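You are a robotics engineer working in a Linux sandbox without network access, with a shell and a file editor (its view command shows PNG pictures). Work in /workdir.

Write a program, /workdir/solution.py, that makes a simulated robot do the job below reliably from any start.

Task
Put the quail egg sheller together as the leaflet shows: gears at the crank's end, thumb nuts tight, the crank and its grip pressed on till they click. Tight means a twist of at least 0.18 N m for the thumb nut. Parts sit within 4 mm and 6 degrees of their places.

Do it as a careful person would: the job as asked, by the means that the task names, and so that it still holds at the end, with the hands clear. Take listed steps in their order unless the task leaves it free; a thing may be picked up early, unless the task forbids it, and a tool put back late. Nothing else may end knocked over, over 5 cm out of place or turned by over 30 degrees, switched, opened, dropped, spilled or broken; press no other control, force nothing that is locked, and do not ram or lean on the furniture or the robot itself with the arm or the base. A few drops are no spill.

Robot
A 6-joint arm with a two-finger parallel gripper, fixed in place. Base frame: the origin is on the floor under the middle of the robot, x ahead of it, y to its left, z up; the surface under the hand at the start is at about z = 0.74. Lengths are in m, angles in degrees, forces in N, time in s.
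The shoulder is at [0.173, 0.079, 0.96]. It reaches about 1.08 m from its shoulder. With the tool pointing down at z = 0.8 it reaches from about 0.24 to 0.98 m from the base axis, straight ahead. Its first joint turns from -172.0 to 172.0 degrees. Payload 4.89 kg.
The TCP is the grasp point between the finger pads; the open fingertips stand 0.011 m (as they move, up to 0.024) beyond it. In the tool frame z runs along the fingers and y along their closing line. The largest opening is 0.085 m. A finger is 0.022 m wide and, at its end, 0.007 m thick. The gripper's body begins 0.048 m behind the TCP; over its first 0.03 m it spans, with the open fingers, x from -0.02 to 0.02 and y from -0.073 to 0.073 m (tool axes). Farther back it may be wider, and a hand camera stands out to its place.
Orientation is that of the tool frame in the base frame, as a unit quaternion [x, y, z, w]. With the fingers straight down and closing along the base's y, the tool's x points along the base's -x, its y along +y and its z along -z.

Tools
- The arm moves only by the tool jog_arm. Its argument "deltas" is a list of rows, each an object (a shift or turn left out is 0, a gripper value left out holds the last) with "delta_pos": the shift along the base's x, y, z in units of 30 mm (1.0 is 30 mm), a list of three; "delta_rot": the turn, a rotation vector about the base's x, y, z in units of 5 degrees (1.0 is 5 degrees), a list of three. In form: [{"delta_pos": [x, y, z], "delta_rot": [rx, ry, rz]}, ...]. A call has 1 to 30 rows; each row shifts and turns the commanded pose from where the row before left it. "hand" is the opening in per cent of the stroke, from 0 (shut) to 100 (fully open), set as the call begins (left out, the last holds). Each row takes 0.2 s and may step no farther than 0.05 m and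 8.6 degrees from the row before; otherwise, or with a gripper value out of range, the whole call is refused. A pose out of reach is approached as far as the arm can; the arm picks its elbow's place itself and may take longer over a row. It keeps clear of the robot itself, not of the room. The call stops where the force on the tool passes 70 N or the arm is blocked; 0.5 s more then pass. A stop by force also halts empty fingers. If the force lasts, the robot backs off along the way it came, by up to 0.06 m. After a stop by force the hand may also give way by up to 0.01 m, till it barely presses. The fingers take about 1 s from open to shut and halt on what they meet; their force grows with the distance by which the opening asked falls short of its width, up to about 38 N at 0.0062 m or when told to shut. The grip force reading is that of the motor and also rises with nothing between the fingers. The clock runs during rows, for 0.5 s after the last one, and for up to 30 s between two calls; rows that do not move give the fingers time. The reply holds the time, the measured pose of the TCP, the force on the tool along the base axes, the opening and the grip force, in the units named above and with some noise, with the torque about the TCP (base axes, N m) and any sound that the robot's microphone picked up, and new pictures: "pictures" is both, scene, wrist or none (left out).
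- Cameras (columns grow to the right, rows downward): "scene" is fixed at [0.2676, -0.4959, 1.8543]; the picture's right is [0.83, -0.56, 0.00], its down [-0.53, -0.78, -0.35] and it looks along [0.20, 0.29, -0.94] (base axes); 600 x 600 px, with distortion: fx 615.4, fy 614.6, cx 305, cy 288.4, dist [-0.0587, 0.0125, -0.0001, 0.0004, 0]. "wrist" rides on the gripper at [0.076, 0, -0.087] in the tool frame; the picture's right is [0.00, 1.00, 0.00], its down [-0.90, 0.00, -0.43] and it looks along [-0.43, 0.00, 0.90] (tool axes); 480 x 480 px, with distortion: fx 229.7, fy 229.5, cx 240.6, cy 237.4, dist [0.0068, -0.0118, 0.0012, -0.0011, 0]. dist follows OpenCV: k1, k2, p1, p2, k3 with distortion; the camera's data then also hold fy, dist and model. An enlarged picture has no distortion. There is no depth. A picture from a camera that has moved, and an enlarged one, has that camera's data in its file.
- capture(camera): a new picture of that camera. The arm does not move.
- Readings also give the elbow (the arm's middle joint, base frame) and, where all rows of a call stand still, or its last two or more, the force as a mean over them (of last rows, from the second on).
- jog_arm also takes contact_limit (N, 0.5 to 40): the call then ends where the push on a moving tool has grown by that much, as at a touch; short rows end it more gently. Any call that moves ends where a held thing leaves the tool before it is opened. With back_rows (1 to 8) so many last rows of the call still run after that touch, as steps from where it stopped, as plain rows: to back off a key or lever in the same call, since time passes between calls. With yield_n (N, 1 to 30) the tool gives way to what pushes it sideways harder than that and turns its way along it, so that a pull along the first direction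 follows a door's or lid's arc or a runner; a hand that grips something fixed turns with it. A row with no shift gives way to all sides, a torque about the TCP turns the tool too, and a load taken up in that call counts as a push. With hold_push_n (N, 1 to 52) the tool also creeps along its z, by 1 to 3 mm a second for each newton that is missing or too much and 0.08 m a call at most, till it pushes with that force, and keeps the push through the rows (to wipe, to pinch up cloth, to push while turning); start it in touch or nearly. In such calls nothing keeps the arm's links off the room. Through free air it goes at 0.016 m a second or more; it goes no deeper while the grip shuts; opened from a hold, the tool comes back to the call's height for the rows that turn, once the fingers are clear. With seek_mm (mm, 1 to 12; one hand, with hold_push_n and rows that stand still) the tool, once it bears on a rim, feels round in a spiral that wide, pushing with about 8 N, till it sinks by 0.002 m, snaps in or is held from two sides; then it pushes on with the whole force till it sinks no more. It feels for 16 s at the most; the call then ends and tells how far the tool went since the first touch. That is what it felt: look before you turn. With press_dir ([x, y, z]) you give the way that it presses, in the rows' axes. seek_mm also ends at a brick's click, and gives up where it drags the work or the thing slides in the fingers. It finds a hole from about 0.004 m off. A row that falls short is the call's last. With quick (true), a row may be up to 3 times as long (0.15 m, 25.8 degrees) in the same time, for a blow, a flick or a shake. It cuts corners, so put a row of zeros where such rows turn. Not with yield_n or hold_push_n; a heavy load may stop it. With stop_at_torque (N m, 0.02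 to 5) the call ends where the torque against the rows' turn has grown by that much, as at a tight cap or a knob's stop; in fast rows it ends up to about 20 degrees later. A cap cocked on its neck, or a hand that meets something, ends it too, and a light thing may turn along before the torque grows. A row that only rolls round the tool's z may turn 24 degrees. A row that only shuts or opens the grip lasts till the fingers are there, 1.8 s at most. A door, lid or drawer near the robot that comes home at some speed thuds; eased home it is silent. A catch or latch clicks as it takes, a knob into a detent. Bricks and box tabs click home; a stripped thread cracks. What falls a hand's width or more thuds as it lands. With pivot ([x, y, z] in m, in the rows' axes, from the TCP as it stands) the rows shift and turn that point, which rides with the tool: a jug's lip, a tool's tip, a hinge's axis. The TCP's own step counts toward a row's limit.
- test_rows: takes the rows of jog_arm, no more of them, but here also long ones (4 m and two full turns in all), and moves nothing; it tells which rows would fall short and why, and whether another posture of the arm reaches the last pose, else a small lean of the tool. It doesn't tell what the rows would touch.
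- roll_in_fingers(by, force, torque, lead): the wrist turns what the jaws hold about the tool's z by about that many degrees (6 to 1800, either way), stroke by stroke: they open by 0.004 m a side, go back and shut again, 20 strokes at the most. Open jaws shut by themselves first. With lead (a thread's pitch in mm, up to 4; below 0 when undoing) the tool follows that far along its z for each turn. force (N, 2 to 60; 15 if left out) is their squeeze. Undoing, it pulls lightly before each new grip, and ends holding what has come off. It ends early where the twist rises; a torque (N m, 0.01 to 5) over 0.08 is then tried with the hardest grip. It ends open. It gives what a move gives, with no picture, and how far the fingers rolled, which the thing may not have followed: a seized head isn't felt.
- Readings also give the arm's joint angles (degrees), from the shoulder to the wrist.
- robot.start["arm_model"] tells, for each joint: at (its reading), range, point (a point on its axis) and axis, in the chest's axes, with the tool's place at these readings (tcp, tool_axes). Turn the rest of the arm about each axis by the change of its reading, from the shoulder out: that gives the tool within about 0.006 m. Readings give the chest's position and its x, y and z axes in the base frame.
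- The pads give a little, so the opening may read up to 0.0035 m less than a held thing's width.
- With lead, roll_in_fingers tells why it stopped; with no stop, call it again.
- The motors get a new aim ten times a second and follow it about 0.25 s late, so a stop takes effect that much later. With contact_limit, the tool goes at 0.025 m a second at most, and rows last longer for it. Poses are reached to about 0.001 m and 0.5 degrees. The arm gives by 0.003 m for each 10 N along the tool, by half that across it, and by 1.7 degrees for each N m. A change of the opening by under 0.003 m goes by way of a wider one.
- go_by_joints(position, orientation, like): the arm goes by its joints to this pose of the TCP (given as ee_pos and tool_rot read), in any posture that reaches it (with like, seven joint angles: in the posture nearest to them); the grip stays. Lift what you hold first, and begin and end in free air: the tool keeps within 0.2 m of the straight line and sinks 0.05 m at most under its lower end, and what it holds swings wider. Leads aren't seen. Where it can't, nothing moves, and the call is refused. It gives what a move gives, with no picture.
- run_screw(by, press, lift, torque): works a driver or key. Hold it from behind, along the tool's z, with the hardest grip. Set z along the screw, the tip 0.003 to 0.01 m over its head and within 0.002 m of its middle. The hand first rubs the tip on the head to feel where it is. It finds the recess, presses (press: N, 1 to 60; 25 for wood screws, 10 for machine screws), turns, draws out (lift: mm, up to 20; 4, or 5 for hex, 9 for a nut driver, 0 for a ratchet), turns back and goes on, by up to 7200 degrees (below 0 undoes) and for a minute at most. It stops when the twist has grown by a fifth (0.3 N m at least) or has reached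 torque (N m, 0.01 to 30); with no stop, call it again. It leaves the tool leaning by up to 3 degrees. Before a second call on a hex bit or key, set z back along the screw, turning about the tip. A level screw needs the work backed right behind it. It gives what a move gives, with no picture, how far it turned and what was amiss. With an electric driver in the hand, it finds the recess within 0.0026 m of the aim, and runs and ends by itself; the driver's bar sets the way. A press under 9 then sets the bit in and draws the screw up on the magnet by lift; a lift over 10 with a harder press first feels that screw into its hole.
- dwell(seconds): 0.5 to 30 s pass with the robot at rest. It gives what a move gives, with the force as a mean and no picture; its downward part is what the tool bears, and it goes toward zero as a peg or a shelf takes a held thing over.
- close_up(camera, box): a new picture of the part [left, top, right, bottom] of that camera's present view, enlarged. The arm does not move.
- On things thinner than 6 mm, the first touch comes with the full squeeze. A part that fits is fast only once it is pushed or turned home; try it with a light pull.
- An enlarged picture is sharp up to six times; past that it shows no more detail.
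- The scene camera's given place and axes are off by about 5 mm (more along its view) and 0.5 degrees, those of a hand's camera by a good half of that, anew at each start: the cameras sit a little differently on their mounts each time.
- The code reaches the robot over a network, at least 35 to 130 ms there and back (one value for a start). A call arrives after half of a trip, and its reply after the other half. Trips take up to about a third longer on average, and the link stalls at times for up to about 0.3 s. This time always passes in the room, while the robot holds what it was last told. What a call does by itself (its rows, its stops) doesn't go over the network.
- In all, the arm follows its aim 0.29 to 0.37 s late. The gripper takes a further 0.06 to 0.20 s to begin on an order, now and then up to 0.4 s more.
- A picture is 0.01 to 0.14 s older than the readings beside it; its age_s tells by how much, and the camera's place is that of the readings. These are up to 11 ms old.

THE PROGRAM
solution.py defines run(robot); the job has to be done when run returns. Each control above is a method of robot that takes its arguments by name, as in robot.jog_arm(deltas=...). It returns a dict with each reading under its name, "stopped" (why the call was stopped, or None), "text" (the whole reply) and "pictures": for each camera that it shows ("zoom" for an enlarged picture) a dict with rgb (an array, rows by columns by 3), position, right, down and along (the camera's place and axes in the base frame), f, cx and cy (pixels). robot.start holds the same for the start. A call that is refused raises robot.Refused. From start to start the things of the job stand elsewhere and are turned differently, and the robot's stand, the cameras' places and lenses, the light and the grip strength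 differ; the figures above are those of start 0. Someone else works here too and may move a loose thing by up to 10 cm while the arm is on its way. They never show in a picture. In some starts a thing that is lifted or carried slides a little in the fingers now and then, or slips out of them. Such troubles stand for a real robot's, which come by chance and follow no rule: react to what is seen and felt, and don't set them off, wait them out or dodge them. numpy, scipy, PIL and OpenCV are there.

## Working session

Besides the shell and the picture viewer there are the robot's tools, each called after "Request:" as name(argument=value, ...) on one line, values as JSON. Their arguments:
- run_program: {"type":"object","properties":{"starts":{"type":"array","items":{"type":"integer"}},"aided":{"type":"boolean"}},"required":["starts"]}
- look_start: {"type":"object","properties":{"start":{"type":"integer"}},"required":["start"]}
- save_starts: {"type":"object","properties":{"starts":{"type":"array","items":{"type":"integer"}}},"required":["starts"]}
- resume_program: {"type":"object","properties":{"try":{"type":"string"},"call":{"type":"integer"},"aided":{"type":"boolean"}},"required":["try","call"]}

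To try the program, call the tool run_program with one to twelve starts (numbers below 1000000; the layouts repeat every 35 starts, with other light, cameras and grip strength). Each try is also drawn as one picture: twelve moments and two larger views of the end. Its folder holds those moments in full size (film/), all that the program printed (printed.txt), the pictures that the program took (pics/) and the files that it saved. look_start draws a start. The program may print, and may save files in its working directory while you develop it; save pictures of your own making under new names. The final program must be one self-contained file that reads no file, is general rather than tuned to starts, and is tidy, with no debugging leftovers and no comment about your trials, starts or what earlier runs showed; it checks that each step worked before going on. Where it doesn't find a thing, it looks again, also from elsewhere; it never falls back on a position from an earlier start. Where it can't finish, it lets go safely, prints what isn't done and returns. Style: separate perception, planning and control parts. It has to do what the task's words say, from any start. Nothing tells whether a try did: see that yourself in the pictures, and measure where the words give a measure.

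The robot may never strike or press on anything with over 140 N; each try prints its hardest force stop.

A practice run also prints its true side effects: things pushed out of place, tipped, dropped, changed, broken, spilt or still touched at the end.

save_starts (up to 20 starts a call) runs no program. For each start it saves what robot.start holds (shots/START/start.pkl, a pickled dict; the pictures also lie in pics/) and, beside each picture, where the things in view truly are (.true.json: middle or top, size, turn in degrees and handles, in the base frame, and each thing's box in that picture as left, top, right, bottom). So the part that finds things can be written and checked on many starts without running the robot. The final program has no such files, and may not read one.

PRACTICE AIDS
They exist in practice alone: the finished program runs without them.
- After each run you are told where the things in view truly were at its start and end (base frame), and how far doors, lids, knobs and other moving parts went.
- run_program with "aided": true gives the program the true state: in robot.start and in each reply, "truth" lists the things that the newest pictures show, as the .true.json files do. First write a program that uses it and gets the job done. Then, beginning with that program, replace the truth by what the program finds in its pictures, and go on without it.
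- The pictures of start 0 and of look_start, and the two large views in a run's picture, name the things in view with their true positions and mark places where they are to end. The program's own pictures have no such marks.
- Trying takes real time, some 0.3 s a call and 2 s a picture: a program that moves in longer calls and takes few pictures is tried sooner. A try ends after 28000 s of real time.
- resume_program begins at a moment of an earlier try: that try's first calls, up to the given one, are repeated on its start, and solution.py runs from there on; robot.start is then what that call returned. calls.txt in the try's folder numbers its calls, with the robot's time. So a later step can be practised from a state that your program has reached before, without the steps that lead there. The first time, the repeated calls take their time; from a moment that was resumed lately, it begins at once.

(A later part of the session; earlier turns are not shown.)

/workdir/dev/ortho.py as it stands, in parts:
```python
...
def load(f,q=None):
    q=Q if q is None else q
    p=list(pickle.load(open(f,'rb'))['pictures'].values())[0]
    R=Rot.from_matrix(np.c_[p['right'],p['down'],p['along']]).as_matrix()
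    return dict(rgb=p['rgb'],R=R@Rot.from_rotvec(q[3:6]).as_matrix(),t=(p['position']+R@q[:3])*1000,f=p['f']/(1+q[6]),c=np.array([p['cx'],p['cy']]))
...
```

```bash
cd /workdir && cat src/a_geometry.py src/b_shapes.py
```

```text
"""Puts the quail egg sheller together in the order of its leaflet.

Lengths are in mm and angles in degrees.  A pose is a 4 x 4 matrix, in the robot's base frame
unless its name says otherwise.  The parts of the program, in order: geometry, the shapes of the
things, perception, planning, control, and the job itself.
"""
import itertools
from dataclasses import dataclass, field

import cv2
import numpy as np
from scipy import ndimage
from scipy.spatial import cKDTree
from scipy.spatial.transform import Rotation

# ==================================================================================================
# Geometry
# ==================================================================================================

X, Y, Z = np.eye(3)


def shift(x=0.0, y=0.0, z=0.0):
    pose = np.eye(4)
    pose[:3, 3] = x, y, z
    return pose


def turn(vector, about=(0.0, 0.0, 0.0)):
    """The turn by a rotation vector about a point."""
    pose = np.eye(4)
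    pose[:3, :3] = cv2.Rodrigues(np.radians(np.asarray(vector, float)))[0]
    pose[:3, 3] = about - pose[:3, :3] @ about
    return pose


def from_axes(x, z, origin):
    """The pose with this z axis whose x axis comes nearest to the given one."""
    z = unit(z)
    y = unit(np.cross(z, x))
    pose = np.eye(4)
    pose[:3] = np.column_stack([np.cross(y, z), y, z, origin])
    return pose


def inverse(pose):
    result = np.eye(4)
    result[:3, :3] = pose[:3, :3].T
    result[:3, 3] = -pose[:3, :3].T @ pose[:3, 3]
    return result


def apply(pose, points):
    return np.asarray(points, float) @ pose[:3, :3].T + pose[:3, 3]


def length(vectors):
    return np.linalg.norm(vectors, axis=-1)


def unit(vectors):
    vectors = np.asarray(vectors, float)
    return vectors / np.maximum(length(vectors), 1e-12)[..., None]


def rotation_vector(pose):
    return Rotation.from_matrix(pose[:3, :3]).as_rotvec(degrees=True)


def angle_between(a, b):
    return np.degrees(np.arccos(np.clip(unit(a) @ unit(b), -1.0, 1.0)))


def swing(a, b, about=(0.0, 0.0, 0.0)):
    """The least turn about a point that takes direction a to direction b."""
    return turn(unit(np.cross(a, b)) * angle_between(a, b), about)


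def heading(vector):
    return np.degrees(np.arctan2(vector[1], vector[0]))


def towards(angle):
    return np.array([np.cos(np.radians(angle)), np.sin(np.radians(angle)), 0.0])


def wrapped(angle):
    return (angle + 180.0) % 360.0 - 180.0


def blend(start, end, share):
    """The pose that lies the given share of the way from one pose to another."""
    pose = turn(rotation_vector(end @ inverse(start)) * share) @ start
    pose[:3, 3] = start[:3, 3] + (end[:3, 3] - start[:3, 3]) * share
    return pose


def cross2(a, b):
    return a[..., 0] * b[..., 1] - a[..., 1] * b[..., 0]


def skin(rings):
    """Triangles over a stack of closed anticlockwise rings, facing out where the stack rises."""
    rings = np.asarray(rings, float)
    a, d = rings[:-1], rings[1:]
    b, c = np.roll(a, -1, axis=1), np.roll(d, -1, axis=1)
    return np.concatenate([np.stack([a, b, c], 2), np.stack([a, c, d], 2)]).reshape(-1, 3, 3)


def lathe(profile, at=(0.0, 0.0), sides=32):
    """A body of revolution about z from its (radius, height) profile."""
    angles = np.linspace(0, 2 * np.pi, sides, endpoint=False)
    circle = np.column_stack([np.cos(angles), np.sin(angles), 0 * angles])
    circle *= 1 + (np.pi / sides) ** 2 / 4
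    return skin([circle * radius + (*at, height) for radius, height in profile])


def prism(outline, low, high):
    """An anticlockwise outline in x and y, drawn out along z."""
    outline = np.asarray(outline, float)
    left, ears = list(range(len(outline))), []
    while len(left) > 2:
        a, b, c = outline[left[:3]]
        rest = outline[left[3:]]
        covered = np.all([cross2(q - p, rest - p) >= 0 for p, q in ((a, b), (b, c), (c, a))], 0)
        if cross2(b - a, c - b) >= 0 and not covered.any():
            ears.append(left[:3])
            del left[1]
        else:
            left = left[1:] + left[:1]
    bottom, top = (np.column_stack([outline, np.full(len(outline), z)]) for z in (low, high))
    return np.concatenate([skin([bottom, top]), top[ears], bottom[ears][:, ::-1]])


def rectangle(x0, x1, y0, y1, radius=0.0):
    """An anticlockwise outline, with rounded corners if a radius is given."""
    centres = [(x1 - radius, y1 - radius), (x0 + radius, y1 - radius),
               (x0 + radius, y0 + radius), (x1 - radius, y0 + radius)]
    steps = np.linspace(0, 90, 6) if radius else [0]
    return np.array([centre + radius * towards(90 * k + step)[:2]
                     for k, centre in enumerate(centres) for step in steps])


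def block(x0, x1, y0, y1, z0, z1, radius=0.0):
    return prism(rectangle(x0, x1, y0, y1, radius), z0, z1)


def along_x(triangles):
    """Lays a body made along z along x, with its x and y becoming y and z."""
    return triangles[..., [2, 0, 1]]


class Shape:
    """A triangle mesh, with the edges that can show in a picture and points all over its skin."""

    def __init__(self, *bodies, crease=32.0):
        triangles = np.concatenate(bodies)
        normals = np.cross(triangles[:, 1] - triangles[:, 0], triangles[:, 2] - triangles[:, 0])
        real = length(normals) > 1e-6
        self.triangles, areas, normals = triangles[real], length(normals[real]) / 2, unit(normals[real])
        self.corners, index = np.unique(self.triangles.reshape(-1, 3).round(4), axis=0,
                                        return_inverse=True)
        faces = {}
        for face, (a, b, c) in enumerate(index.reshape(-1, 3)):
            for edge in ((a, b), (b, c), (c, a)):
                faces.setdefault((min(edge), max(edge)), []).append(face)
        sides = normals[[(beside[0], beside[-1]) for beside in faces.values()]]
        bend = np.degrees(np.arccos(np.clip((sides[:, 0] * sides[:, 1]).sum(1), -1, 1)))
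        bend[[len(beside) == 1 for beside in faces.values()]] = 180.0
        self.edges = self.corners[list(faces)][bend > 1]
        self.edge_sides = sides[bend > 1]
        self.sharp = bend[bend > 1] > crease
        self.open = bend[bend > 1] == 180.0
        self.centre = (self.corners.min(0) + self.corners.max(0)) / 2
        self.radius = length(self.corners - self.centre).max()
        self.points = self._spread(areas)

    def _spread(self, areas, spacing=3.0):
        random = np.random.default_rng(0)
        count = int(4 * areas.sum() / spacing ** 2)
        chosen = self.triangles[random.choice(len(areas), count, p=areas / areas.sum())]
        points = (random.dirichlet(np.ones(3), count)[..., None] * chosen).sum(1)
        points = np.concatenate([self.corners, points])
        return points[np.unique(np.floor(points / spacing), axis=0, return_index=True)[1]]


# ==================================================================================================
# The shapes of the things.  Each has z up as it sits in the sheller, and x towards the gears.
# ==================================================================================================

WALL_INSIDE, WALL_OUTSIDE, WALL_TOP, FLOOR = 84.2, 96.1, 95.0, 13.7
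ROLLER_Y, ROLLER_Z, SPIRAL_Y, SPIRAL_Z, PANE_Y = 12.0, 48.0, 26.0, 74.1, 43.2
STUD, BUSH, RING, MOUTH = (90.55, 40.1), (106.1, -31.7), (-133.3, 0.0), (22.0, -6.0)
STUD_TOP, COVER_TOP, CRANK_ARM = 115.0, 100.0, 36.0
BOARD = 10.0


def frame_shape():
    def slot(y, axle, top):
        side = [(5.3, top), (3.4, top - 4), (3.4, axle - 3)]
        return [(y + dy, z) for dy, z in side] + [(y - dy, z) for dy, z in side[::-1]]

    def wall(middle):
        return [(-50, FLOOR), (50, FLOOR), (50, WALL_TOP), *slot(SPIRAL_Y, SPIRAL_Z, WALL_TOP),
                *middle, (-50, WALL_TOP)]

    def roller_slots(top):
        return slot(ROLLER_Y, ROLLER_Z, top) + slot(-ROLLER_Y, ROLLER_Z, top)

    outlet = [(18.8, WALL_TOP), (18.8, 59), *roller_slots(59), (-31.1, 59), (-31.1, WALL_TOP)]
    bodies = [block(-166.7, 122.9, -61.7, 61.7, 5, FLOOR),
              along_x(prism(wall(roller_slots(WALL_TOP)), WALL_INSIDE, WALL_OUTSIDE)),
              along_x(prism(wall(outlet), -WALL_OUTSIDE, -WALL_INSIDE)),
              lathe([(28.9, FLOOR), (28.9, 20.3), (24.4, 20.3), (24.4, FLOOR)], RING),
              lathe([(8.8, FLOOR), (8.8, 30.1), (6.5, 30.1), (4.4, 27)], BUSH, 20)]
    for side in (1, -1):
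        bodies.append(lathe([(3, WALL_TOP), (3, STUD_TOP - 1), (2, STUD_TOP), (0, STUD_TOP)],
                            side * np.array(STUD), 14))
        bodies.append(block(-70.2, 70.2, *sorted([side * 30.1, side * 33.9]), FLOOR, 18))
        for rib in (1, -1):
            a, b = sorted([side * PANE_Y + rib * 1.95, side * PANE_Y + rib * 6.8])
            outline = [(a, FLOOR), (b, FLOOR), (b, 91.4), (b - 1.5, 94.9), (a + 1.5, 94.9), (a, 91.4)]
            bodies += [along_x(prism(outline, 78.2, WALL_INSIDE)),
                       along_x(prism(outline, -WALL_INSIDE, -78.2))]
    return Shape(*bodies)


def roller_shape(radius, gear):
    body = [(3, 81.6), (radius - 1.8, 81.6), (radius, 79.8)]
    profile = [(0, -100), (3, -100), *[(r, -x) for r, x in body], *body[::-1],
               (3, 98.3), (gear, 98.3), (gear, 105.3), (3, 105.3), (3, 108), (0, 108)]
    return Shape(along_x(lathe(profile, sides=24)))


def pan_shape():
    rings = [np.column_stack([rectangle(-82 + inset, 82 - inset, -29 + inset, 29 - inset, 6.5 - inset),
                              np.full(24, z)]) for inset, z in ((0, 1), (0, 17.5), (1.3, 17.5), (1.3, 1.5))]
    return Shape(skin(rings), block(-80.7, 80.7, -27.7, 27.7, 0, 1.5, 5.2))


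def cover_shape():
    holes = [(20, MOUTH), (3.6, STUD), (3.6, -np.array(STUD)), (7.55, BUSH)]
    return Shape(block(-102, 122, -52.1, 52.1, 0, 5, 6.5), block(-51.8, -12.4, -6.8, 6.8, 5, 24.8, 2.5),
                 *[lathe([(radius, 5), (radius, 4.99)], at) for radius, at in holes])


def crank_shape():
    hub = [(0, 1.8), (4.2, 1.8), (5.85, 0), (10.8, 0), (10.8, 16), (5.85, 16), (4.2, 14.2), (0, 14.2)]
    return Shape(lathe(hub), block(8.5, 43.8, -5.6, 5.6, 0.3, 8.5, 2),
                 lathe([(3, 8.5), (3, 24), (2, 25), (0, 25)], (CRANK_ARM, 0), 16))


SHAPES = {
    "frame": frame_shape(),
    "catcher": Shape(lathe([(0, 0), (22, 0), (23.5, 2), (23.5, 9.2), (27.5, 38), (24.15, 38),
                            (20.4, 5), (0, 5)], sides=40)),
    "pan": pan_shape(),
    "roller": roller_shape(11, 11.6),
    "spiral": roller_shape(9, 17.2),
    "pane": Shape(block(-82.9, 82.9, -1.4, 1.4, 0.2, 80)),
    "cover": cover_shape(),
    "nut": Shape(lathe([(0, 1), (3, 1), (4.1, 0), (7.75, 0), (7.75, 5.1), (13.7, 5.1), (13.7, 17),
                        (4.1, 17), (3, 16), (0, 16)])),
    "shaft": Shape(lathe([(0, 0), (3, 0), (4, 1), (4, 20), (7.05, 24.4), (7.05, 41.4), (4, 46.4),
                          (4, 72), (7.05, 75.9), (7.05, 108), (4, 108), (4, 119), (3, 120), (0, 120)],
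                         sides=24)),
    "hopper": Shape(lathe([(16.2, 0), (18, 0), (19.4, 2), (19.4, 7.3), (27, 7.3), (27, 41.8),
                           (23.4, 41.8), (23.4, 20), (16.2, 7.3), (16.2, 0)], sides=40)),
    "crank": crank_shape(),
    "stopper": Shape(lathe([(0, 0), (20, 0), (22.5, 3), (22.5, 7.5), (26.85, 7.5), (26.85, 10),
                            (7.9, 10), (7.9, 23.9), (6.1, 26.1), (0, 26.1)], sides=40)),
    "grip": Shape(lathe([(0, 1.5), (3.1, 1.5), (4.5, 0), (8.95, 0), (8.95, 23.8), (6.1, 27), (0, 27)])),
}

FULL_GAP = 85.0
CAMERA_IN_TOOL = from_axes(Y, [-0.4304, 0, 0.9026], [76.3, 0, -87.0])


def fingertip(gap):
    """How far the fingertips stand beyond the tool point at an opening."""
    return np.sqrt(57.15 ** 2 - (gap / 2 - 5.5) ** 2) - 32.8


def hand_pieces(gap):
    """The hand's +y half as convex pieces: an outline in the tool's y and z, and a span in its x."""
    y, z = gap / 2, fingertip(gap)
    knuckle_y, knuckle_z = 64 + 0.08 * gap, -66 - 0.28 * gap
    return [
        (rectangle(y, y + 7, z - 38, z), -11, 11),
        (rectangle(y + 7, y + 13.5, z - 38, z - 5), -8, 8),
        ([(y + 1.5, z - 57), (y + 32, z - 57), (y + 32, z - 46), (y + 14, z - 37), (y + 1.5, z - 37)],
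         -15, 15),
        ([(6, -77), (20, -80), (y + 14, z - 48), (y + 2, z - 43)], -19.5, 19.5),
        ([(knuckle_y - 16, knuckle_z - 8), (knuckle_y + 2, knuckle_z - 4), (y + 33, z - 48),
          (y + 18, z - 52)], -14, 14),
        ([(0, -100), (44, -100), (44, -78), (21, -48), (0, -48)], -16, 16),
        (rectangle(0, 39, -200, -83), -39, 39),
        (rectangle(0, 18, -125, -80), -53, 0),
        (rectangle(0, 14, -125, -79), 0, 99),
    ]


def hand_triangles(gap):
    """The fingers and the palm, which stand in the hand camera's view."""
    half = np.concatenate([along_x(prism(*piece)) for piece in hand_pieces(gap)[:6]])
    return np.concatenate([half, half * (-1, -1, 1)])
```

```bash
cd /workdir && cat src/c_view.py src/f_kin.py dev/lib.py dev/truth.py
```

```text
# ==================================================================================================
# Perception: pictures, and fitting shapes to their edges
# ==================================================================================================

class Mount:
    """How the hand camera truly sits against what it reports: a shift, a turn and a lens factor."""

    def __init__(self):
        self.offset = np.eye(4)
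        self.lens = 1.0


class View:
    """One picture without distortion, with its camera and what is known to stand before it."""

    def __init__(self, picture, mount=None, screens=()):
        self.reported = from_axes(picture["right"], picture["along"],
                                  np.asarray(picture["position"]) * 1000)
        self.mount = mount or Mount()
        self.focus = picture["f"]
        self.middle = np.array([picture["cx"], picture["cy"]])
        self.rgb = np.asarray(picture["rgb"], np.float32)
        self.size = np.array(self.rgb.shape[1::-1])
        self.tones = np.sqrt(cv2.GaussianBlur(self.rgb, (0, 0), 0.8) + 12.0) * 22.0
        self.screens = list(screens)

    @property
    def pose(self):
        return self.reported @ self.mount.offset

    @property
    def f(self):
        return self.focus * self.mount.lens

    def project(self, points):
        local = apply(inverse(self.pose), points)
        return local[..., :2] / np.maximum(local[..., 2:], 1.0) * self.f + self.middle

    def rays(self, pixels):
        flat = (np.asarray(pixels, float) - self.middle) / self.f
        return np.concatenate([flat, np.ones_like(flat[..., :1])], -1) @ self.pose[:3, :3].T

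    def on_level(self, pixels, height):
        """Where the rays through these pixels meet a level plane."""
        eye, rays = self.pose[:3, 3], self.rays(pixels)
        return eye + rays * (height - eye[2]) / np.minimum(rays[..., 2:], -1e-3)

    def pixel_size(self, point):
        return max(apply(inverse(self.pose), point)[2], 20.0) / self.f

    def contains(self, pixels, margin=3):
        return np.all((pixels > margin) & (pixels < self.size - 1 - margin), axis=-1)

    def behind(self, points, triangles, slack=0.6):
        """Which of the points lie behind any of the triangles."""
        eye = self.pose[:3, 3]
        a, b, c = np.moveaxis(triangles - eye, 1, 0)
        walls = np.stack([np.cross(b, c), np.cross(c, a), np.cross(a, b)])
        volume = (a * walls[0]).sum(1)
        facing = volume < -1e-3
        if not facing.any() or not len(points):
            return np.zeros(len(points), bool)
        rays = points - eye
        rays = (rays * (1 - slack / length(rays))[:, None]).astype(np.float32)
        u, v, w = (walls[:, facing] / volume[facing, None]).astype(np.float32) @ rays.T
        return ((np.minimum(np.minimum(u, v), w) >= 0) & (u + v + w > 1)).any(0)

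    def shows(self, points, screens=()):
        """Which of the points are in the picture with nothing known before them."""
        shown = self.contains(self.project(points))
        for triangles in [*self.screens, *screens]:
            shown[shown] = ~self.behind(points[shown], triangles)
        return shown


def sample(image, pixels):
    """An image's values at an array of places (rows by columns by 2)."""
    pixels = np.asarray(pixels, np.float32)
    return cv2.remap(image, pixels[..., 0], pixels[..., 1], cv2.INTER_LINEAR,
                     borderMode=cv2.BORDER_REPLICATE)


class Trace:
    """Points on the edges that a shape shows in a view, and the picture's edges beside them."""

    def __init__(self, view, shape, pose, screens=(), count=350):
        self.view = view
        eye = apply(inverse(pose), view.pose[:3, 3])
        facing = np.einsum("esk,ek->es", shape.edge_sides, eye - shape.edges[:, 0]) > 0
        edges = shape.edges[(facing[:, 0] != facing[:, 1]) | shape.sharp & facing.any(1) | shape.open]
        spans = length(edges[:, 1] - edges[:, 0])
        ends = np.cumsum(spans)
        places = (np.arange(4 * count) + 0.5) / (4 * count) * ends[-1]
        which = np.searchsorted(ends, places)
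        tangents = unit(edges[which, 1] - edges[which, 0])
        points = edges[which, 1] - tangents * (ends[which] - places)[:, None]
        kept = np.flatnonzero(view.contains(view.project(apply(pose, points))))
        kept = kept[::max(1, round(len(kept) / (1.5 * count)))]
        body = apply(pose, shape.triangles)
        kept = kept[~view.behind(apply(pose, points[kept]), body)]
        kept = kept[view.shows(apply(pose, points[kept]), screens)]
        self.points = points[kept]
        self.pixels = view.project(apply(pose, self.points))
        self.tangents = unit(view.project(apply(pose, self.points + 0.1 * tangents[kept])) - self.pixels)
        self.normals = self.tangents[:, ::-1] * (1, -1)
        self.body = body

    def search(self, reach):
        """Finds the strongest edges of the picture within so many pixels across each point."""
        reach = int(np.clip(np.ceil(reach), 3, 60))
        steps = np.arange(-reach - 2, reach + 3)
        line = self.pixels[:, None] + self.normals[:, None] * steps[:, None]
        before, on, after = (sample(self.view.tones, line + self.tangents[:, None] * side)
                             for side in (-2, 0, 2))
        mean = (before + on + after) / 3
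        across = length(mean[:, 2:] - mean[:, :-2]) / 2
        along = length(after - before)[:, 1:-1] / 4
        left, peak, right = across[:, :-2], across[:, 1:-1], across[:, 2:]
        is_peak = (peak > left) & (peak >= right) & (peak > 1.5 * along[:, 1:-1])
        offsets = steps[2:-2] + 0.5 * (right - left) / np.maximum(2 * peak - left - right, 1e-3)
        strengths = np.where(is_peak, peak ** 2 / (peak ** 2 + 5.0 ** 2), 0.0)
        best = np.argsort(-strengths, axis=1)[:, :5]
        self.offsets = np.take_along_axis(np.where(is_peak, offsets, 0.0), best, 1)
        self.strengths = np.take_along_axis(strengths, best, 1)

    def moved(self, pixels):
        return ((pixels - self.pixels) * self.normals).sum(1)

    def match(self, moved, spread):
        """For each point, how far off the picture's edge lies, and how sure that match is."""
        gaps = self.offsets - moved[:, None]
        weights = self.strengths * np.exp(-0.5 * (gaps / spread) ** 2)
        total = weights.sum(1)
        return (weights * gaps).sum(1) / (total + 1e-9), weights.max(1)


def nudge(pose, step, centre):
    """A pose shifted by step[:3] and turned by step[3:] about one of its own points."""
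    return shift(*step[:3]) @ turn(step[3:6], apply(pose, centre)) @ pose


def slopes(trace, pose, centre):
    """How far each point's picture moves across its edge with the pose, and with the mount."""
    view = trace.view
    camera = view.pose
    world = apply(pose, trace.points)
    local = apply(inverse(camera), world)
    outward = (trace.normals * local[:, :2]).sum(1) / local[:, 2]
    by_local = np.column_stack([trace.normals, -outward]) * (view.f / local[:, 2:])
    by_world = by_local @ camera[:3, :3].T
    return np.column_stack([by_world, np.radians(np.cross(world - apply(pose, centre), by_world)),
                            -by_local, -np.radians(np.cross(local, by_local)), outward * view.f])


# ==================================================================================================
# Planning: the arm's reach, clearance, paths and grasps
# ==================================================================================================

DOWN = from_axes(-X, -Z, np.zeros(3))


def tool_pose(position, yaw, pitch=0.0):
    """The tool pointing down, pitched towards its camera's side and then turned about the vertical."""
    return shift(*position) @ turn(Z * yaw) @ turn(Y * pitch) @ DOWN


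def lean_and_yaw(pose):
    """Splits a tool pose's turn into a lean (a rotation vector) and a turn about the vertical."""
    lean = swing(-Z, pose[:3, 2])
    return rotation_vector(lean), heading(-(inverse(lean) @ pose)[:3, 0])


class Kinematics:
    """The arm's joints, from the model that the robot gives of itself."""

    def __init__(self, start):
        model = start["arm_model"]
        chest = from_axes(start["chest axes"][0], start["chest axes"][2],
                          np.array(start["chest position"]) * 1000)
        self.moving = np.flatnonzero(length(np.array(model["axis"])) > 0.5)
        self.axes = unit(np.array(model["axis"])[self.moving] @ chest[:3, :3].T)
        self.points = apply(chest, np.array(model["point"])[self.moving] * 1000)
        self.zero = np.array(model["at"])[self.moving]
        self.limits = np.array(model["range"])[self.moving]
        self.tool = chest @ from_axes(model["tool_axes"][0], model["tool_axes"][2],
                                      np.array(model["tcp"]) * 1000)

    def forward(self, joints):
        """The tool's pose, and each joint's place and axis."""
        chain, points, axes = np.eye(4), [], []
        for axis, point, angle in zip(self.axes, self.points, joints - self.zero):
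            points.append(apply(chain, point))
            axes.append(chain[:3, :3] @ axis)
            chain = chain @ turn(axis * angle, point)
        return chain @ self.tool, np.array(points), np.array(axes)

    def solve(self, goal, joints):
        """The joint angles for a pose, in the posture of the given ones; None if out of reach."""
        for _ in range(30):
            pose, points, axes = self.forward(joints)
            error = np.r_[(goal[:3, 3] - pose[:3, 3]) / 300,
                          cv2.Rodrigues(goal[:3, :3] @ pose[:3, :3].T)[0][:, 0]]
            if length(error) < 3e-3:
                return joints
            jacobian = np.column_stack([np.cross(axes, pose[:3, 3] - points) / 300, axes]).T
            step = np.linalg.solve(jacobian.T @ jacobian + 1e-4 * np.eye(6), jacobian.T @ error)
            joints = joints + np.degrees(step) / max(1.0, np.abs(step).max() / 0.5)
        return None

    def room(self, joints):
        """How far the joint nearest to an end of its range is from that end."""
        return min((joints - self.limits[:, 0]).min(), (self.limits[:, 1] - joints).min())
import glob,pickle,sys,os,json,time
for _f in sorted(glob.glob('/workdir/src/*.py')): exec(compile(open(_f).read(),_f,'exec'))
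np.set_printoptions(precision=2,suppress=True,linewidth=160)
def loadv(f,mount,screens=()):
    v=View(list(pickle.load(open(f,'rb'))['pictures'].values())[0],mount,screens); v.name=os.path.basename(f)[:-4]; return v
def draw(v,items,scale=1.0,crop=None,count=500):
    im=np.ascontiguousarray(v.rgb[:,:,::-1].astype(np.uint8)); o=np.zeros(2); s=scale
    if crop is not None:
        P=v.project(apply(items[0][1],items[0][0].corners)); c=(P.min(0)+P.max(0))/2; h=(P.max(0)-P.min(0)).max()*0.6+4; o=c-h; s=crop/(2*h); size=(crop,crop)
    else: size=(int(im.shape[1]*s),int(im.shape[0]*s))
    im=cv2.warpAffine(im,np.array([[s,0,-o[0]*s],[0,s,-o[1]*s]]),size,flags=cv2.INTER_CUBIC)
    for k,(sh,T) in enumerate(items):
        t=Trace(v,sh,T,count=count)
        for p in (t.pixels-o)*s:
            x,y=int(round(p[0])),int(round(p[1]))
            if 0<=x<size[0] and 0<=y<size[1]: im[y,x]=(0,255,0)
    im=np.ascontiguousarray(im[::-1,::-1]); cv2.putText(im,getattr(v,'name',''),(3,14),0,0.45,(0,255,255),1)
    return im
def sheet(ims,W=1900,out='/workdir/tmp/m.png'):
    x=y=h=mx=0; C=np.zeros((6000,W,3),np.uint8)
    for im in ims:
        if x+im.shape[1]>W: x=0;y+=h+2;h=0
        C[y:y+im.shape[0],x:x+im.shape[1]]=im; x+=im.shape[1]+2; h=max(h,im.shape[0]); mx=max(mx,x)
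    cv2.imwrite(out,C[:y+h,:mx])
def pp(T): return f'{T[:3,3]} yaw {heading(T[:3,0]):.2f} z{T[:3,2]*57.3}'
def fitdims(build,params,free,views,T,mount=None,stages=(2,1,.5,.3,.3),prior=None,crease=32,verbose=True):
    """joint fit of pose, dims and optionally mount. build(**params)->list of bodies"""
    params=dict(params); T0=T.copy()
    for sp in stages:
        tri=np.concatenate(build(**params)); sh=Shape(tri,crease=crease)
        dtri=[(np.concatenate(build(**{**params,k:params[k]+0.01}))-tri)/0.01 for k in free]
        traces=[t for t in (Trace(v,sh,T,count=700) for v in views) if len(t.points)>5]
        E=np.concatenate([tri[:,[0,1]],tri[:,[1,2]],tri[:,[2,0]]]); dE=[np.concatenate([d[:,[0,1]],d[:,[1,2]],d[:,[2,0]]]) for d in dtri]
        for t in traces:
            t.px=t.view.pixel_size(apply(T,t.points.mean(0))); t.search(3*max(sp/t.px,1))
            d=E[:,1]-E[:,0]; s=np.clip(np.einsum('pek,ek->pe',t.points[:,None]-E[:,0],d)/np.maximum((d*d).sum(1),1e-9),0,1)
            e=length(E[:,0]+s[...,None]*d-t.points[:,None]).argmin(1); s=s[np.arange(len(e)),e][:,None]
            t.D=np.array([q[e,0]*(1-s)+q[e,1]*s for q in dE]).reshape(len(free),len(e),3)
        for it in range(10):
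            n=13+len(free); H=np.eye(n)*1e-1; g=np.zeros(n); R=[]
            for t in traces:
                r,w=t.match(t.moved(t.view.project(apply(T,t.points))),max(sp/t.px,0.8)); J=slopes(t,T,np.zeros(3))
                J=np.c_[J,np.einsum('fpk,pk->pf',t.D,J[:,:3]@T[:3,:3])]
                if mount is None: J[:,6:13]=0
                H+=J.T@(J*w[:,None]); g+=J.T@(w*r); R.append((r*t.px,w)); t.J,t.r,t.w=J,r,w
            if prior is not None:
                pw=1/np.array(prior,float)**2; dev=np.r_[T[:3,3]-T0[:3,3],rotation_vector(T@inverse(T0))]; H[:6,:6]+=np.diag(pw); g[:6]-=pw*dev
            x=np.linalg.solve(H,g); T=nudge(T,x,np.zeros(3))
            if mount is not None: mount.offset=mount.offset@shift(*x[6:9])@turn(x[9:12]); mount.lens*=1+x[12]
            for k,dv in zip(free,x[13:]): params[k]+=dv
            for t in traces: t.points=t.points+np.einsum('f,fpk->pk',x[13:],t.D)
    r=np.concatenate([a for a,b in R]); w=np.concatenate([b for a,b in R])
    if verbose:
        print('rms',np.sqrt((w*r*r).sum()/w.sum()).round(3),'support',w.mean().round(2),pp(T)); print({k:round(float(params[k]),2) for k in free})
        if mount is not None: print('mount',mount.offset[:3,3],rotation_vector(mount.offset),round(mount.lens,4))
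    return T,params,Shape(*build(**params),crease=crease),traces
NAMES={'sheller frame':'frame','rubber roller':'roller','feed spiral':'spiral','shell pan':'pan','side pane':'pane','red sheller cover':'cover','white hopper':'hopper','hopper stopper':'stopper','blue egg catcher':'catcher','worm shaft':'shaft','thumb nut':'nut','crank':'crank','red crank grip':'grip'}
def truepose(t):
    k=NAMES[t['name']]
    return k,shift(*np.array(t['centre'])*1000)@turn(Z*t['yaw'])@shift(*-SHAPES[k].centre)
def things(s): return json.load(open(f'/workdir/shots/{s%35}/pics/000_scene.true.json'))['things']
```

```bash
cd /workdir && cat dev/base0.py dev/ortho.py; sed -n '/^class Kinematics/,$p' solution.py | tail -n +40; ls data/*; python -c "
import json
d=json.load(open('shots/2/pics/000_scene.true.json'))
print(d.keys())
for t in d['things']: print(t)
"
```

```text
import numpy as np, cv2, pickle, time, os
from scipy.spatial.transform import Rotation as Rot
def down(yaw=0.0, pitch=0.0):
    return Rot.from_euler('z',yaw,degrees=True)*Rot.from_euler('y',pitch,degrees=True)*Rot.from_quat([0,1,0,0])
class Arm:
    def __init__(s,robot):
        s.r=robot; s.last=robot.start
        s.p=np.array(s.last['ee_pos']); s.R=Rot.from_quat(s.last['tool_rot']); s.n=0
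    def go(s,p=None,R=None,step=0.045,rstep=8.0,**kw):
        p=s.p if p is None else np.array(p,float); R=s.R if R is None else R
        rv=(R*s.R.inv()).as_rotvec(degrees=True); d=p-s.p
        n=max(1,int(np.ceil(max(np.linalg.norm(d)/step,np.linalg.norm(rv)/rstep))))
        rows=[{'delta_pos':list(d/n/0.03),'delta_rot':list(rv/n/5)}]*n
        for i in range(0,n,30):
            s.last=s.r.jog_arm(deltas=rows[i:i+30],**kw)
        s.p,s.R=p,R
        if s.last['stopped']:
            print('STOP',s.last['text']); s.p=np.array(s.last['ee_pos']); s.R=Rot.from_quat(s.last['tool_rot'])
        return s.last
    def save(s,rep,name):
        pickle.dump(rep,open(name+'.pkl','wb'))
CAMP=np.array([0.076,0,-0.087]); CAMA=np.array([-0.429,0,0.9033])
def proj(c,P):
    d=np.atleast_2d(P)-c['position']; z=d@c['along']
    return np.c_[c['f']*(d@c['right'])/z+c['cx'],c['f']*(d@c['down'])/z+c['cy']]
def view(a,target,dist,yaw,pitch):
    R=down(yaw,pitch)
    cam=np.array(target)-R.apply(CAMA)*dist
    return cam-R.apply(CAMP),R
def wcam(p,R):
    return dict(position=p+R.apply(CAMP),right=R.apply([0,1,0]),down=R.apply([-0.9033,0,-0.429]),along=R.apply(CAMA),f=229.7,cx=240.6,cy=237.4)
def zoom(a,target,size,name):
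    c=wcam(a.p,a.R); u,v=proj(c,np.array(target))[0]
    h=max(40,229.7*size/2/((np.array(target)-c['position'])@c['along']))
    u=np.clip(u,h,480-h); v=np.clip(v,h,480-h)
    r=a.r.close_up(camera='wrist',box=[int(u-h),int(v-h),int(u-h)+int(2*h),int(v-h)+int(2*h)])
    r['pose']=(a.last['ee_pos'],a.last['tool_rot']); r['cmd']=(a.p,a.R.as_quat())
    a.save(r,name); return r
import pickle,cv2,numpy as np
from scipy.spatial.transform import Rotation as Rot
Q=np.r_[2.28e-3,0.28e-3,1.84e-3,np.radians([0.154,0.101,0]),0.0078]
def load(f,q=None):
    q=Q if q is None else q
    p=list(pickle.load(open(f,'rb'))['pictures'].values())[0]
    R=Rot.from_matrix(np.c_[p['right'],p['down'],p['along']]).as_matrix()
    return dict(rgb=p['rgb'],R=R@Rot.from_rotvec(q[3:6]).as_matrix(),t=(p['position']+R@q[:3])*1000,f=p['f']/(1+q[6]),c=np.array([p['cx'],p['cy']]))
def pr(v,P):
    d=(P-v['t'])@v['R']; return d[...,:2]/d[...,2:]*v['f']+v['c']
def ortho(v,org,yaw,axis,val,ur,vr,s=6,g=10):
    R=Rot.from_euler('z',yaw,degrees=True).as_matrix()
    U,W=np.meshgrid(np.arange(ur[0],ur[1],1/s),np.arange(vr[1],vr[0],-1/s))
    P=np.stack({'z':[U,W,U*0+val],'x':[U*0+val,U,W],'y':[U,U*0+val,W]}[axis],-1)@R.T+org
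    uv=pr(v,P).astype(np.float32)
    im=cv2.remap(v['rgb'][:,:,::-1].copy(),uv[...,0],uv[...,1],cv2.INTER_CUBIC)
    ov=im.copy()
    for u in range(int(np.ceil(ur[0]/g)*g),int(ur[1]),g):
        x=int(round((u-ur[0])*s)); cv2.line(ov,(x,0),(x,9999),(255,0,0),1)
    for w in range(int(np.ceil(vr[0]/g)*g),int(vr[1]),g):
        y=int(round((vr[1]-w)*s)); cv2.line(ov,(0,y),(9999,y),(255,0,0),1)
    im=cv2.addWeighted(im,0.7,ov,0.3,0)
    for u in range(int(np.ceil(ur[0]/g)*g),int(ur[1]),g): cv2.putText(im,str(u),(int((u-ur[0])*s)+1,12),0,0.38,(0,0,255),1)
    for w in range(int(np.ceil(vr[0]/g)*g),int(vr[1]),g): cv2.putText(im,str(w),(1,int((vr[1]-w)*s)-2),0,0.38,(0,0,255),1)
    return im
def sheet(ims,W=1900,out='/workdir/tmp/m.png'):
    x=y=h=0; C=np.zeros((4000,W,3),np.uint8)
    for im in ims:
        if x+im.shape[1]>W: x=0;y+=h+4;h=0
        C[y:y+im.shape[0],x:x+im.shape[1]]=im; x+=im.shape[1]+4; h=max(h,im.shape[0])
    cv2.imwrite(out,C[:y+h])
def tri(obs):
    A=np.zeros((3,3));b=np.zeros(3);L=[]
    for v,uv in obs:
        d=v['R']@np.r_[(np.array(uv)-v['c'])/v['f'],1]; d/=np.linalg.norm(d); M=np.eye(3)-np.outer(d,d); A+=M;b+=M@v['t'];L.append((M,v['t']))
    P=np.linalg.solve(A,b); return P,max(np.linalg.norm(M@(P-t)) for M,t in L)
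        return min((joints - self.limits[:, 0]).min(), (self.limits[:, 1] - joints).min())
import pickle,time
class Arm:
    def __init__(s,robot):
        s.r=robot; s.read(robot.start); s.aim=s.pose.copy()
    def read(s,r):
        s.last=r; s.pose=shift(*np.array(r['ee_pos'])*1000); s.pose[:3,:3]=Rotation.from_quat(r['tool_rot']).as_matrix()
    def send(s,poses,**kw):
        rows=[]
        for p in poses:
            rows.append({'delta_pos':list((p[:3,3]-s.aim[:3,3])/30),'delta_rot':list(rotation_vector(p@inverse(s.aim))/5)}); s.aim=p
        for i in range(0,len(rows),30): s.read(s.r.jog_arm(deltas=rows[i:i+30],**kw))
    def line(s,T,step=45,rs=8,hold=0,ease=False,**kw):
        n=max(1,int(np.ceil(max(length(T[:3,3]-s.aim[:3,3])/step,length(rotation_vector(T@inverse(s.aim)))/rs))))
        sh=[(i+1)/n for i in range(n)]
        if ease: sh=sh[:-1]+[1-.4/n,1-.1/n,1]
        s.send([blend(s.aim,T,x) for x in sh]+[T]*hold,**kw)
def run(robot):
    np.set_printoptions(precision=2,suppress=True)
    a=Arm(robot); rng=np.random.default_rng(int(robot.start['ee_pos'][0]*1e4)); print(time.time())
    def shot(n,box): 
        r=robot.close_up(camera='wrist',box=box); r['gap']=a.last['finger_gap']; pickle.dump(r,open(n+'.pkl','wb'))
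    for i,y in enumerate((160,-180,-520)):
        a.line(tool_pose([576,y,1233],0),hold=1); shot(f'sv{i}0',[0,0,270,270]); shot(f'sv{i}1',[210,0,480,270])
    a.line(tool_pose([560,-200,1050],0))
    for k in range(6):
        T=tool_pose([rng.uniform(480,640),rng.uniform(-300,0),1010],rng.uniform(-60,60))
        e=lambda: a.pose[:3,3]-T[:3,3]
        a.line(T,ease=k%2==1); print('\narr',k,e(),rotation_vector(a.pose@inverse(T)))
        T=shift(0,0,-20)@T; a.line(T,step=5); print('slow',e())
        for i in range(4):
            a.send([shift(*(-0.7*e()))@a.aim]); print(' servo',e(),end='')
        print()
        for i in range(5):
            d=-e()*0.7*(k>=3); d[2]=-4; T=shift(0,0,-4)@T
            a.line(shift(*d)@a.aim,step=2.2,contact_limit=5); print(' desc',e(),end='')
        print()
        for i in range(2):
            T=shift(0,0,-20)@T; a.line(shift(0,0,-20)@a.aim,step=5,contact_limit=3); print(' long',e(),a.last['stopped'],end='')
    print('\n',time.time(),' '*2500)
data/m1.pk

data/s1a:
calls.txt
film.png
fr0.pkl
fr0a.pkl
fr0b.pkl
fr1.pkl
fr1a.pkl
fr1b.pkl
fr2.pkl
fr2a.pkl
fr2b.pkl
fr3.pkl
fr3a.pkl
fr3b.pkl
fr4.pkl
fr4a.pkl
fr4b.pkl
fr5.pkl
fr5a.pkl
fr5b.pkl
leaf00.pkl
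leaf01.pkl
leaf10.pkl
leaf11.pkl
leaf20.pkl
leaf21.pkl
printed.txt
solution.py

data/s1b:
L0.pkl
L0e.pkl
L0g.pkl
L0p.pkl
L1.pkl
L1e.pkl
L1g.pkl
L1p.pkl
L2.pkl
L2e.pkl
L2g.pkl
L2p.pkl
L3.pkl
L3e.pkl
L3g.pkl
L3p.pkl
L4.pkl
L4e.pkl
L4g.pkl
L4p.pkl
R0.pkl
R0c.pkl
R0w.pkl
R1.pkl
R1c.pkl
R1w.pkl
R2.pkl
R2c.pkl
R2w.pkl
R3.pkl
R3c.pkl
R3w.pkl
R4.pkl
R4c.pkl
R4w.pkl
S0.pkl
S0b.pkl
S0c.pkl
S0g.pkl
S0h.pkl
S0m.pkl
S0n.pkl
S0s.pkl
S1.pkl
S1b.pkl
S1c.pkl
S1g.pkl
S1h.pkl
S1m.pkl
S1n.pkl
S1s.pkl
S2.pkl
S2b.pkl
S2c.pkl
S2g.pkl
S2h.pkl
S2m.pkl
S2n.pkl
S2s.pkl
S3.pkl
S3b.pkl
S3c.pkl
S3g.pkl
S3h.pkl
S3m.pkl
S3n.pkl
S3s.pkl
calls.txt
film.png
printed.txt
solution.py

data/s1c:
calls.txt
film.png
g0.pkl
g100.pkl
g20.pkl
g40.pkl
g70.pkl
gz0.pkl
gz100.pkl
gz20.pkl
gz40.pkl
gz70.pkl
printed.txt
sc0.pkl
sc100.pkl
sc30.pkl
sc60.pkl
side0.pkl
solution.py

data/sv0:
sv00.pkl
sv01.pkl
sv10.pkl
sv11.pkl
sv20.pkl
sv21.pkl

data/sv18:
sv00.pkl
sv01.pkl
sv10.pkl
sv11.pkl
sv20.pkl
sv21.pkl

data/sv2:
sv00.pkl
sv01.pkl
sv10.pkl
sv11.pkl
sv20.pkl
sv21.pkl

data/sv28:
sv00.pkl
sv01.pkl
sv10.pkl
sv11.pkl
sv20.pkl
sv21.pkl
dict_keys(['time_s', 'things'])
{'name': 'sheller frame', 'centre': [0.528, -0.069, 0.797], 'size': [0.29, 0.124, 0.115], 'yaw': -90.0, 'tilt': 0, 'foot_top_z': [0.74, 0.855], 'box': [205, 236, 298, 300]}
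{'name': 'rubber roller', 'centre': [0.37, 0.242, 0.771], 'size': [0.208, 0.022, 0.022], 'yaw': -93.0, 'tilt': 0, 'foot_top_z': [0.76, 0.782], 'box': [76, 322, 171, 340]}
{'name': 'rubber roller', 'centre': [0.42, 0.24, 0.771], 'size': [0.208, 0.022, 0.022], 'yaw': -93.0, 'tilt': 0, 'foot_top_z': [0.76, 0.782], 'box': [81, 300, 174, 319]}
{'name': 'feed spiral', 'centre': [0.713, 0.262, 0.753], 'size': [0.208, 0.033, 0.033], 'yaw': 96.0, 'tilt': 2, 'foot_top_z': [0.733, 0.773], 'box': [91, 184, 181, 200]}
{'name': 'shell pan', 'centre': [0.537, 0.233, 0.759], 'size': [0.164, 0.058, 0.018], 'yaw': -93.0, 'tilt': 0, 'foot_top_z': [0.75, 0.768], 'box': [100, 244, 176, 277]}
{'name': 'side pane', 'centre': [0.59, 0.23, 0.79], 'size': [0.166, 0.003, 0.08], 'yaw': -93.0, 'tilt': 0, 'foot_top_z': [0.75, 0.83], 'box': [98, 223, 179, 245]}
{'name': 'side pane', 'centre': [0.622, 0.229, 0.79], 'size': [0.166, 0.003, 0.08], 'yaw': -93.0, 'tilt': 0, 'foot_top_z': [0.75, 0.83], 'box': [101, 210, 181, 232]}
{'name': 'red sheller cover', 'centre': [0.585, -0.375, 0.762], 'size': [0.223, 0.103, 0.025], 'yaw': -90.0, 'tilt': 0, 'foot_top_z': [0.75, 0.775], 'box': [400, 234, 457, 279]}
{'name': 'white hopper', 'centre': [0.332, -0.466, 0.766], 'size': [0.054, 0.054, 0.042], 'yaw': 100.0, 'tilt': 20, 'foot_top_z': [0.735, 0.796], 'box': [437, 352, 465, 380]}
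{'name': 'hopper stopper', 'centre': [0.376, -0.561, 0.753], 'size': [0.054, 0.054, 0.026], 'yaw': -57.0, 'tilt': 0, 'foot_top_z': [0.74, 0.766], 'box': [479, 337, 504, 362]}
{'name': 'blue egg catcher', 'centre': [0.334, -0.135, 0.759], 'size': [0.054, 0.055, 0.038], 'yaw': -55.0, 'tilt': 0, 'foot_top_z': [0.74, 0.778], 'box': [283, 343, 305, 359]}
{'name': 'worm shaft', 'centre': [0.5, -0.473, 0.81], 'size': [0.014, 0.014, 0.12], 'yaw': -90.0, 'tilt': 0, 'foot_top_z': [0.75, 0.87], 'box': [449, 274, 465, 293]}
{'name': 'thumb nut', 'centre': [0.402, -0.185, 0.748], 'size': [0.028, 0.027, 0.017], 'yaw': -75.0, 'tilt': 0, 'foot_top_z': [0.74, 0.757], 'box': [314, 323, 326, 335]}
{'name': 'thumb nut', 'centre': [0.334, -0.341, 0.753], 'size': [0.028, 0.027, 0.017], 'yaw': 84.0, 'tilt': 90, 'foot_top_z': [0.734, 0.772]}
{'name': 'crank', 'centre': [0.418, -0.391, 0.762], 'size': [0.055, 0.021, 0.025], 'yaw': -90.0, 'tilt': 0, 'foot_top_z': [0.75, 0.775], 'box': [402, 320, 427, 331]}
{'name': 'red crank grip', 'centre': [0.324, -0.393, 0.753], 'size': [0.018, 0.018, 0.027], 'yaw': -116.0, 'tilt': 0, 'foot_top_z': [0.74, 0.767], 'box': [410, 364, 420, 374]}
```

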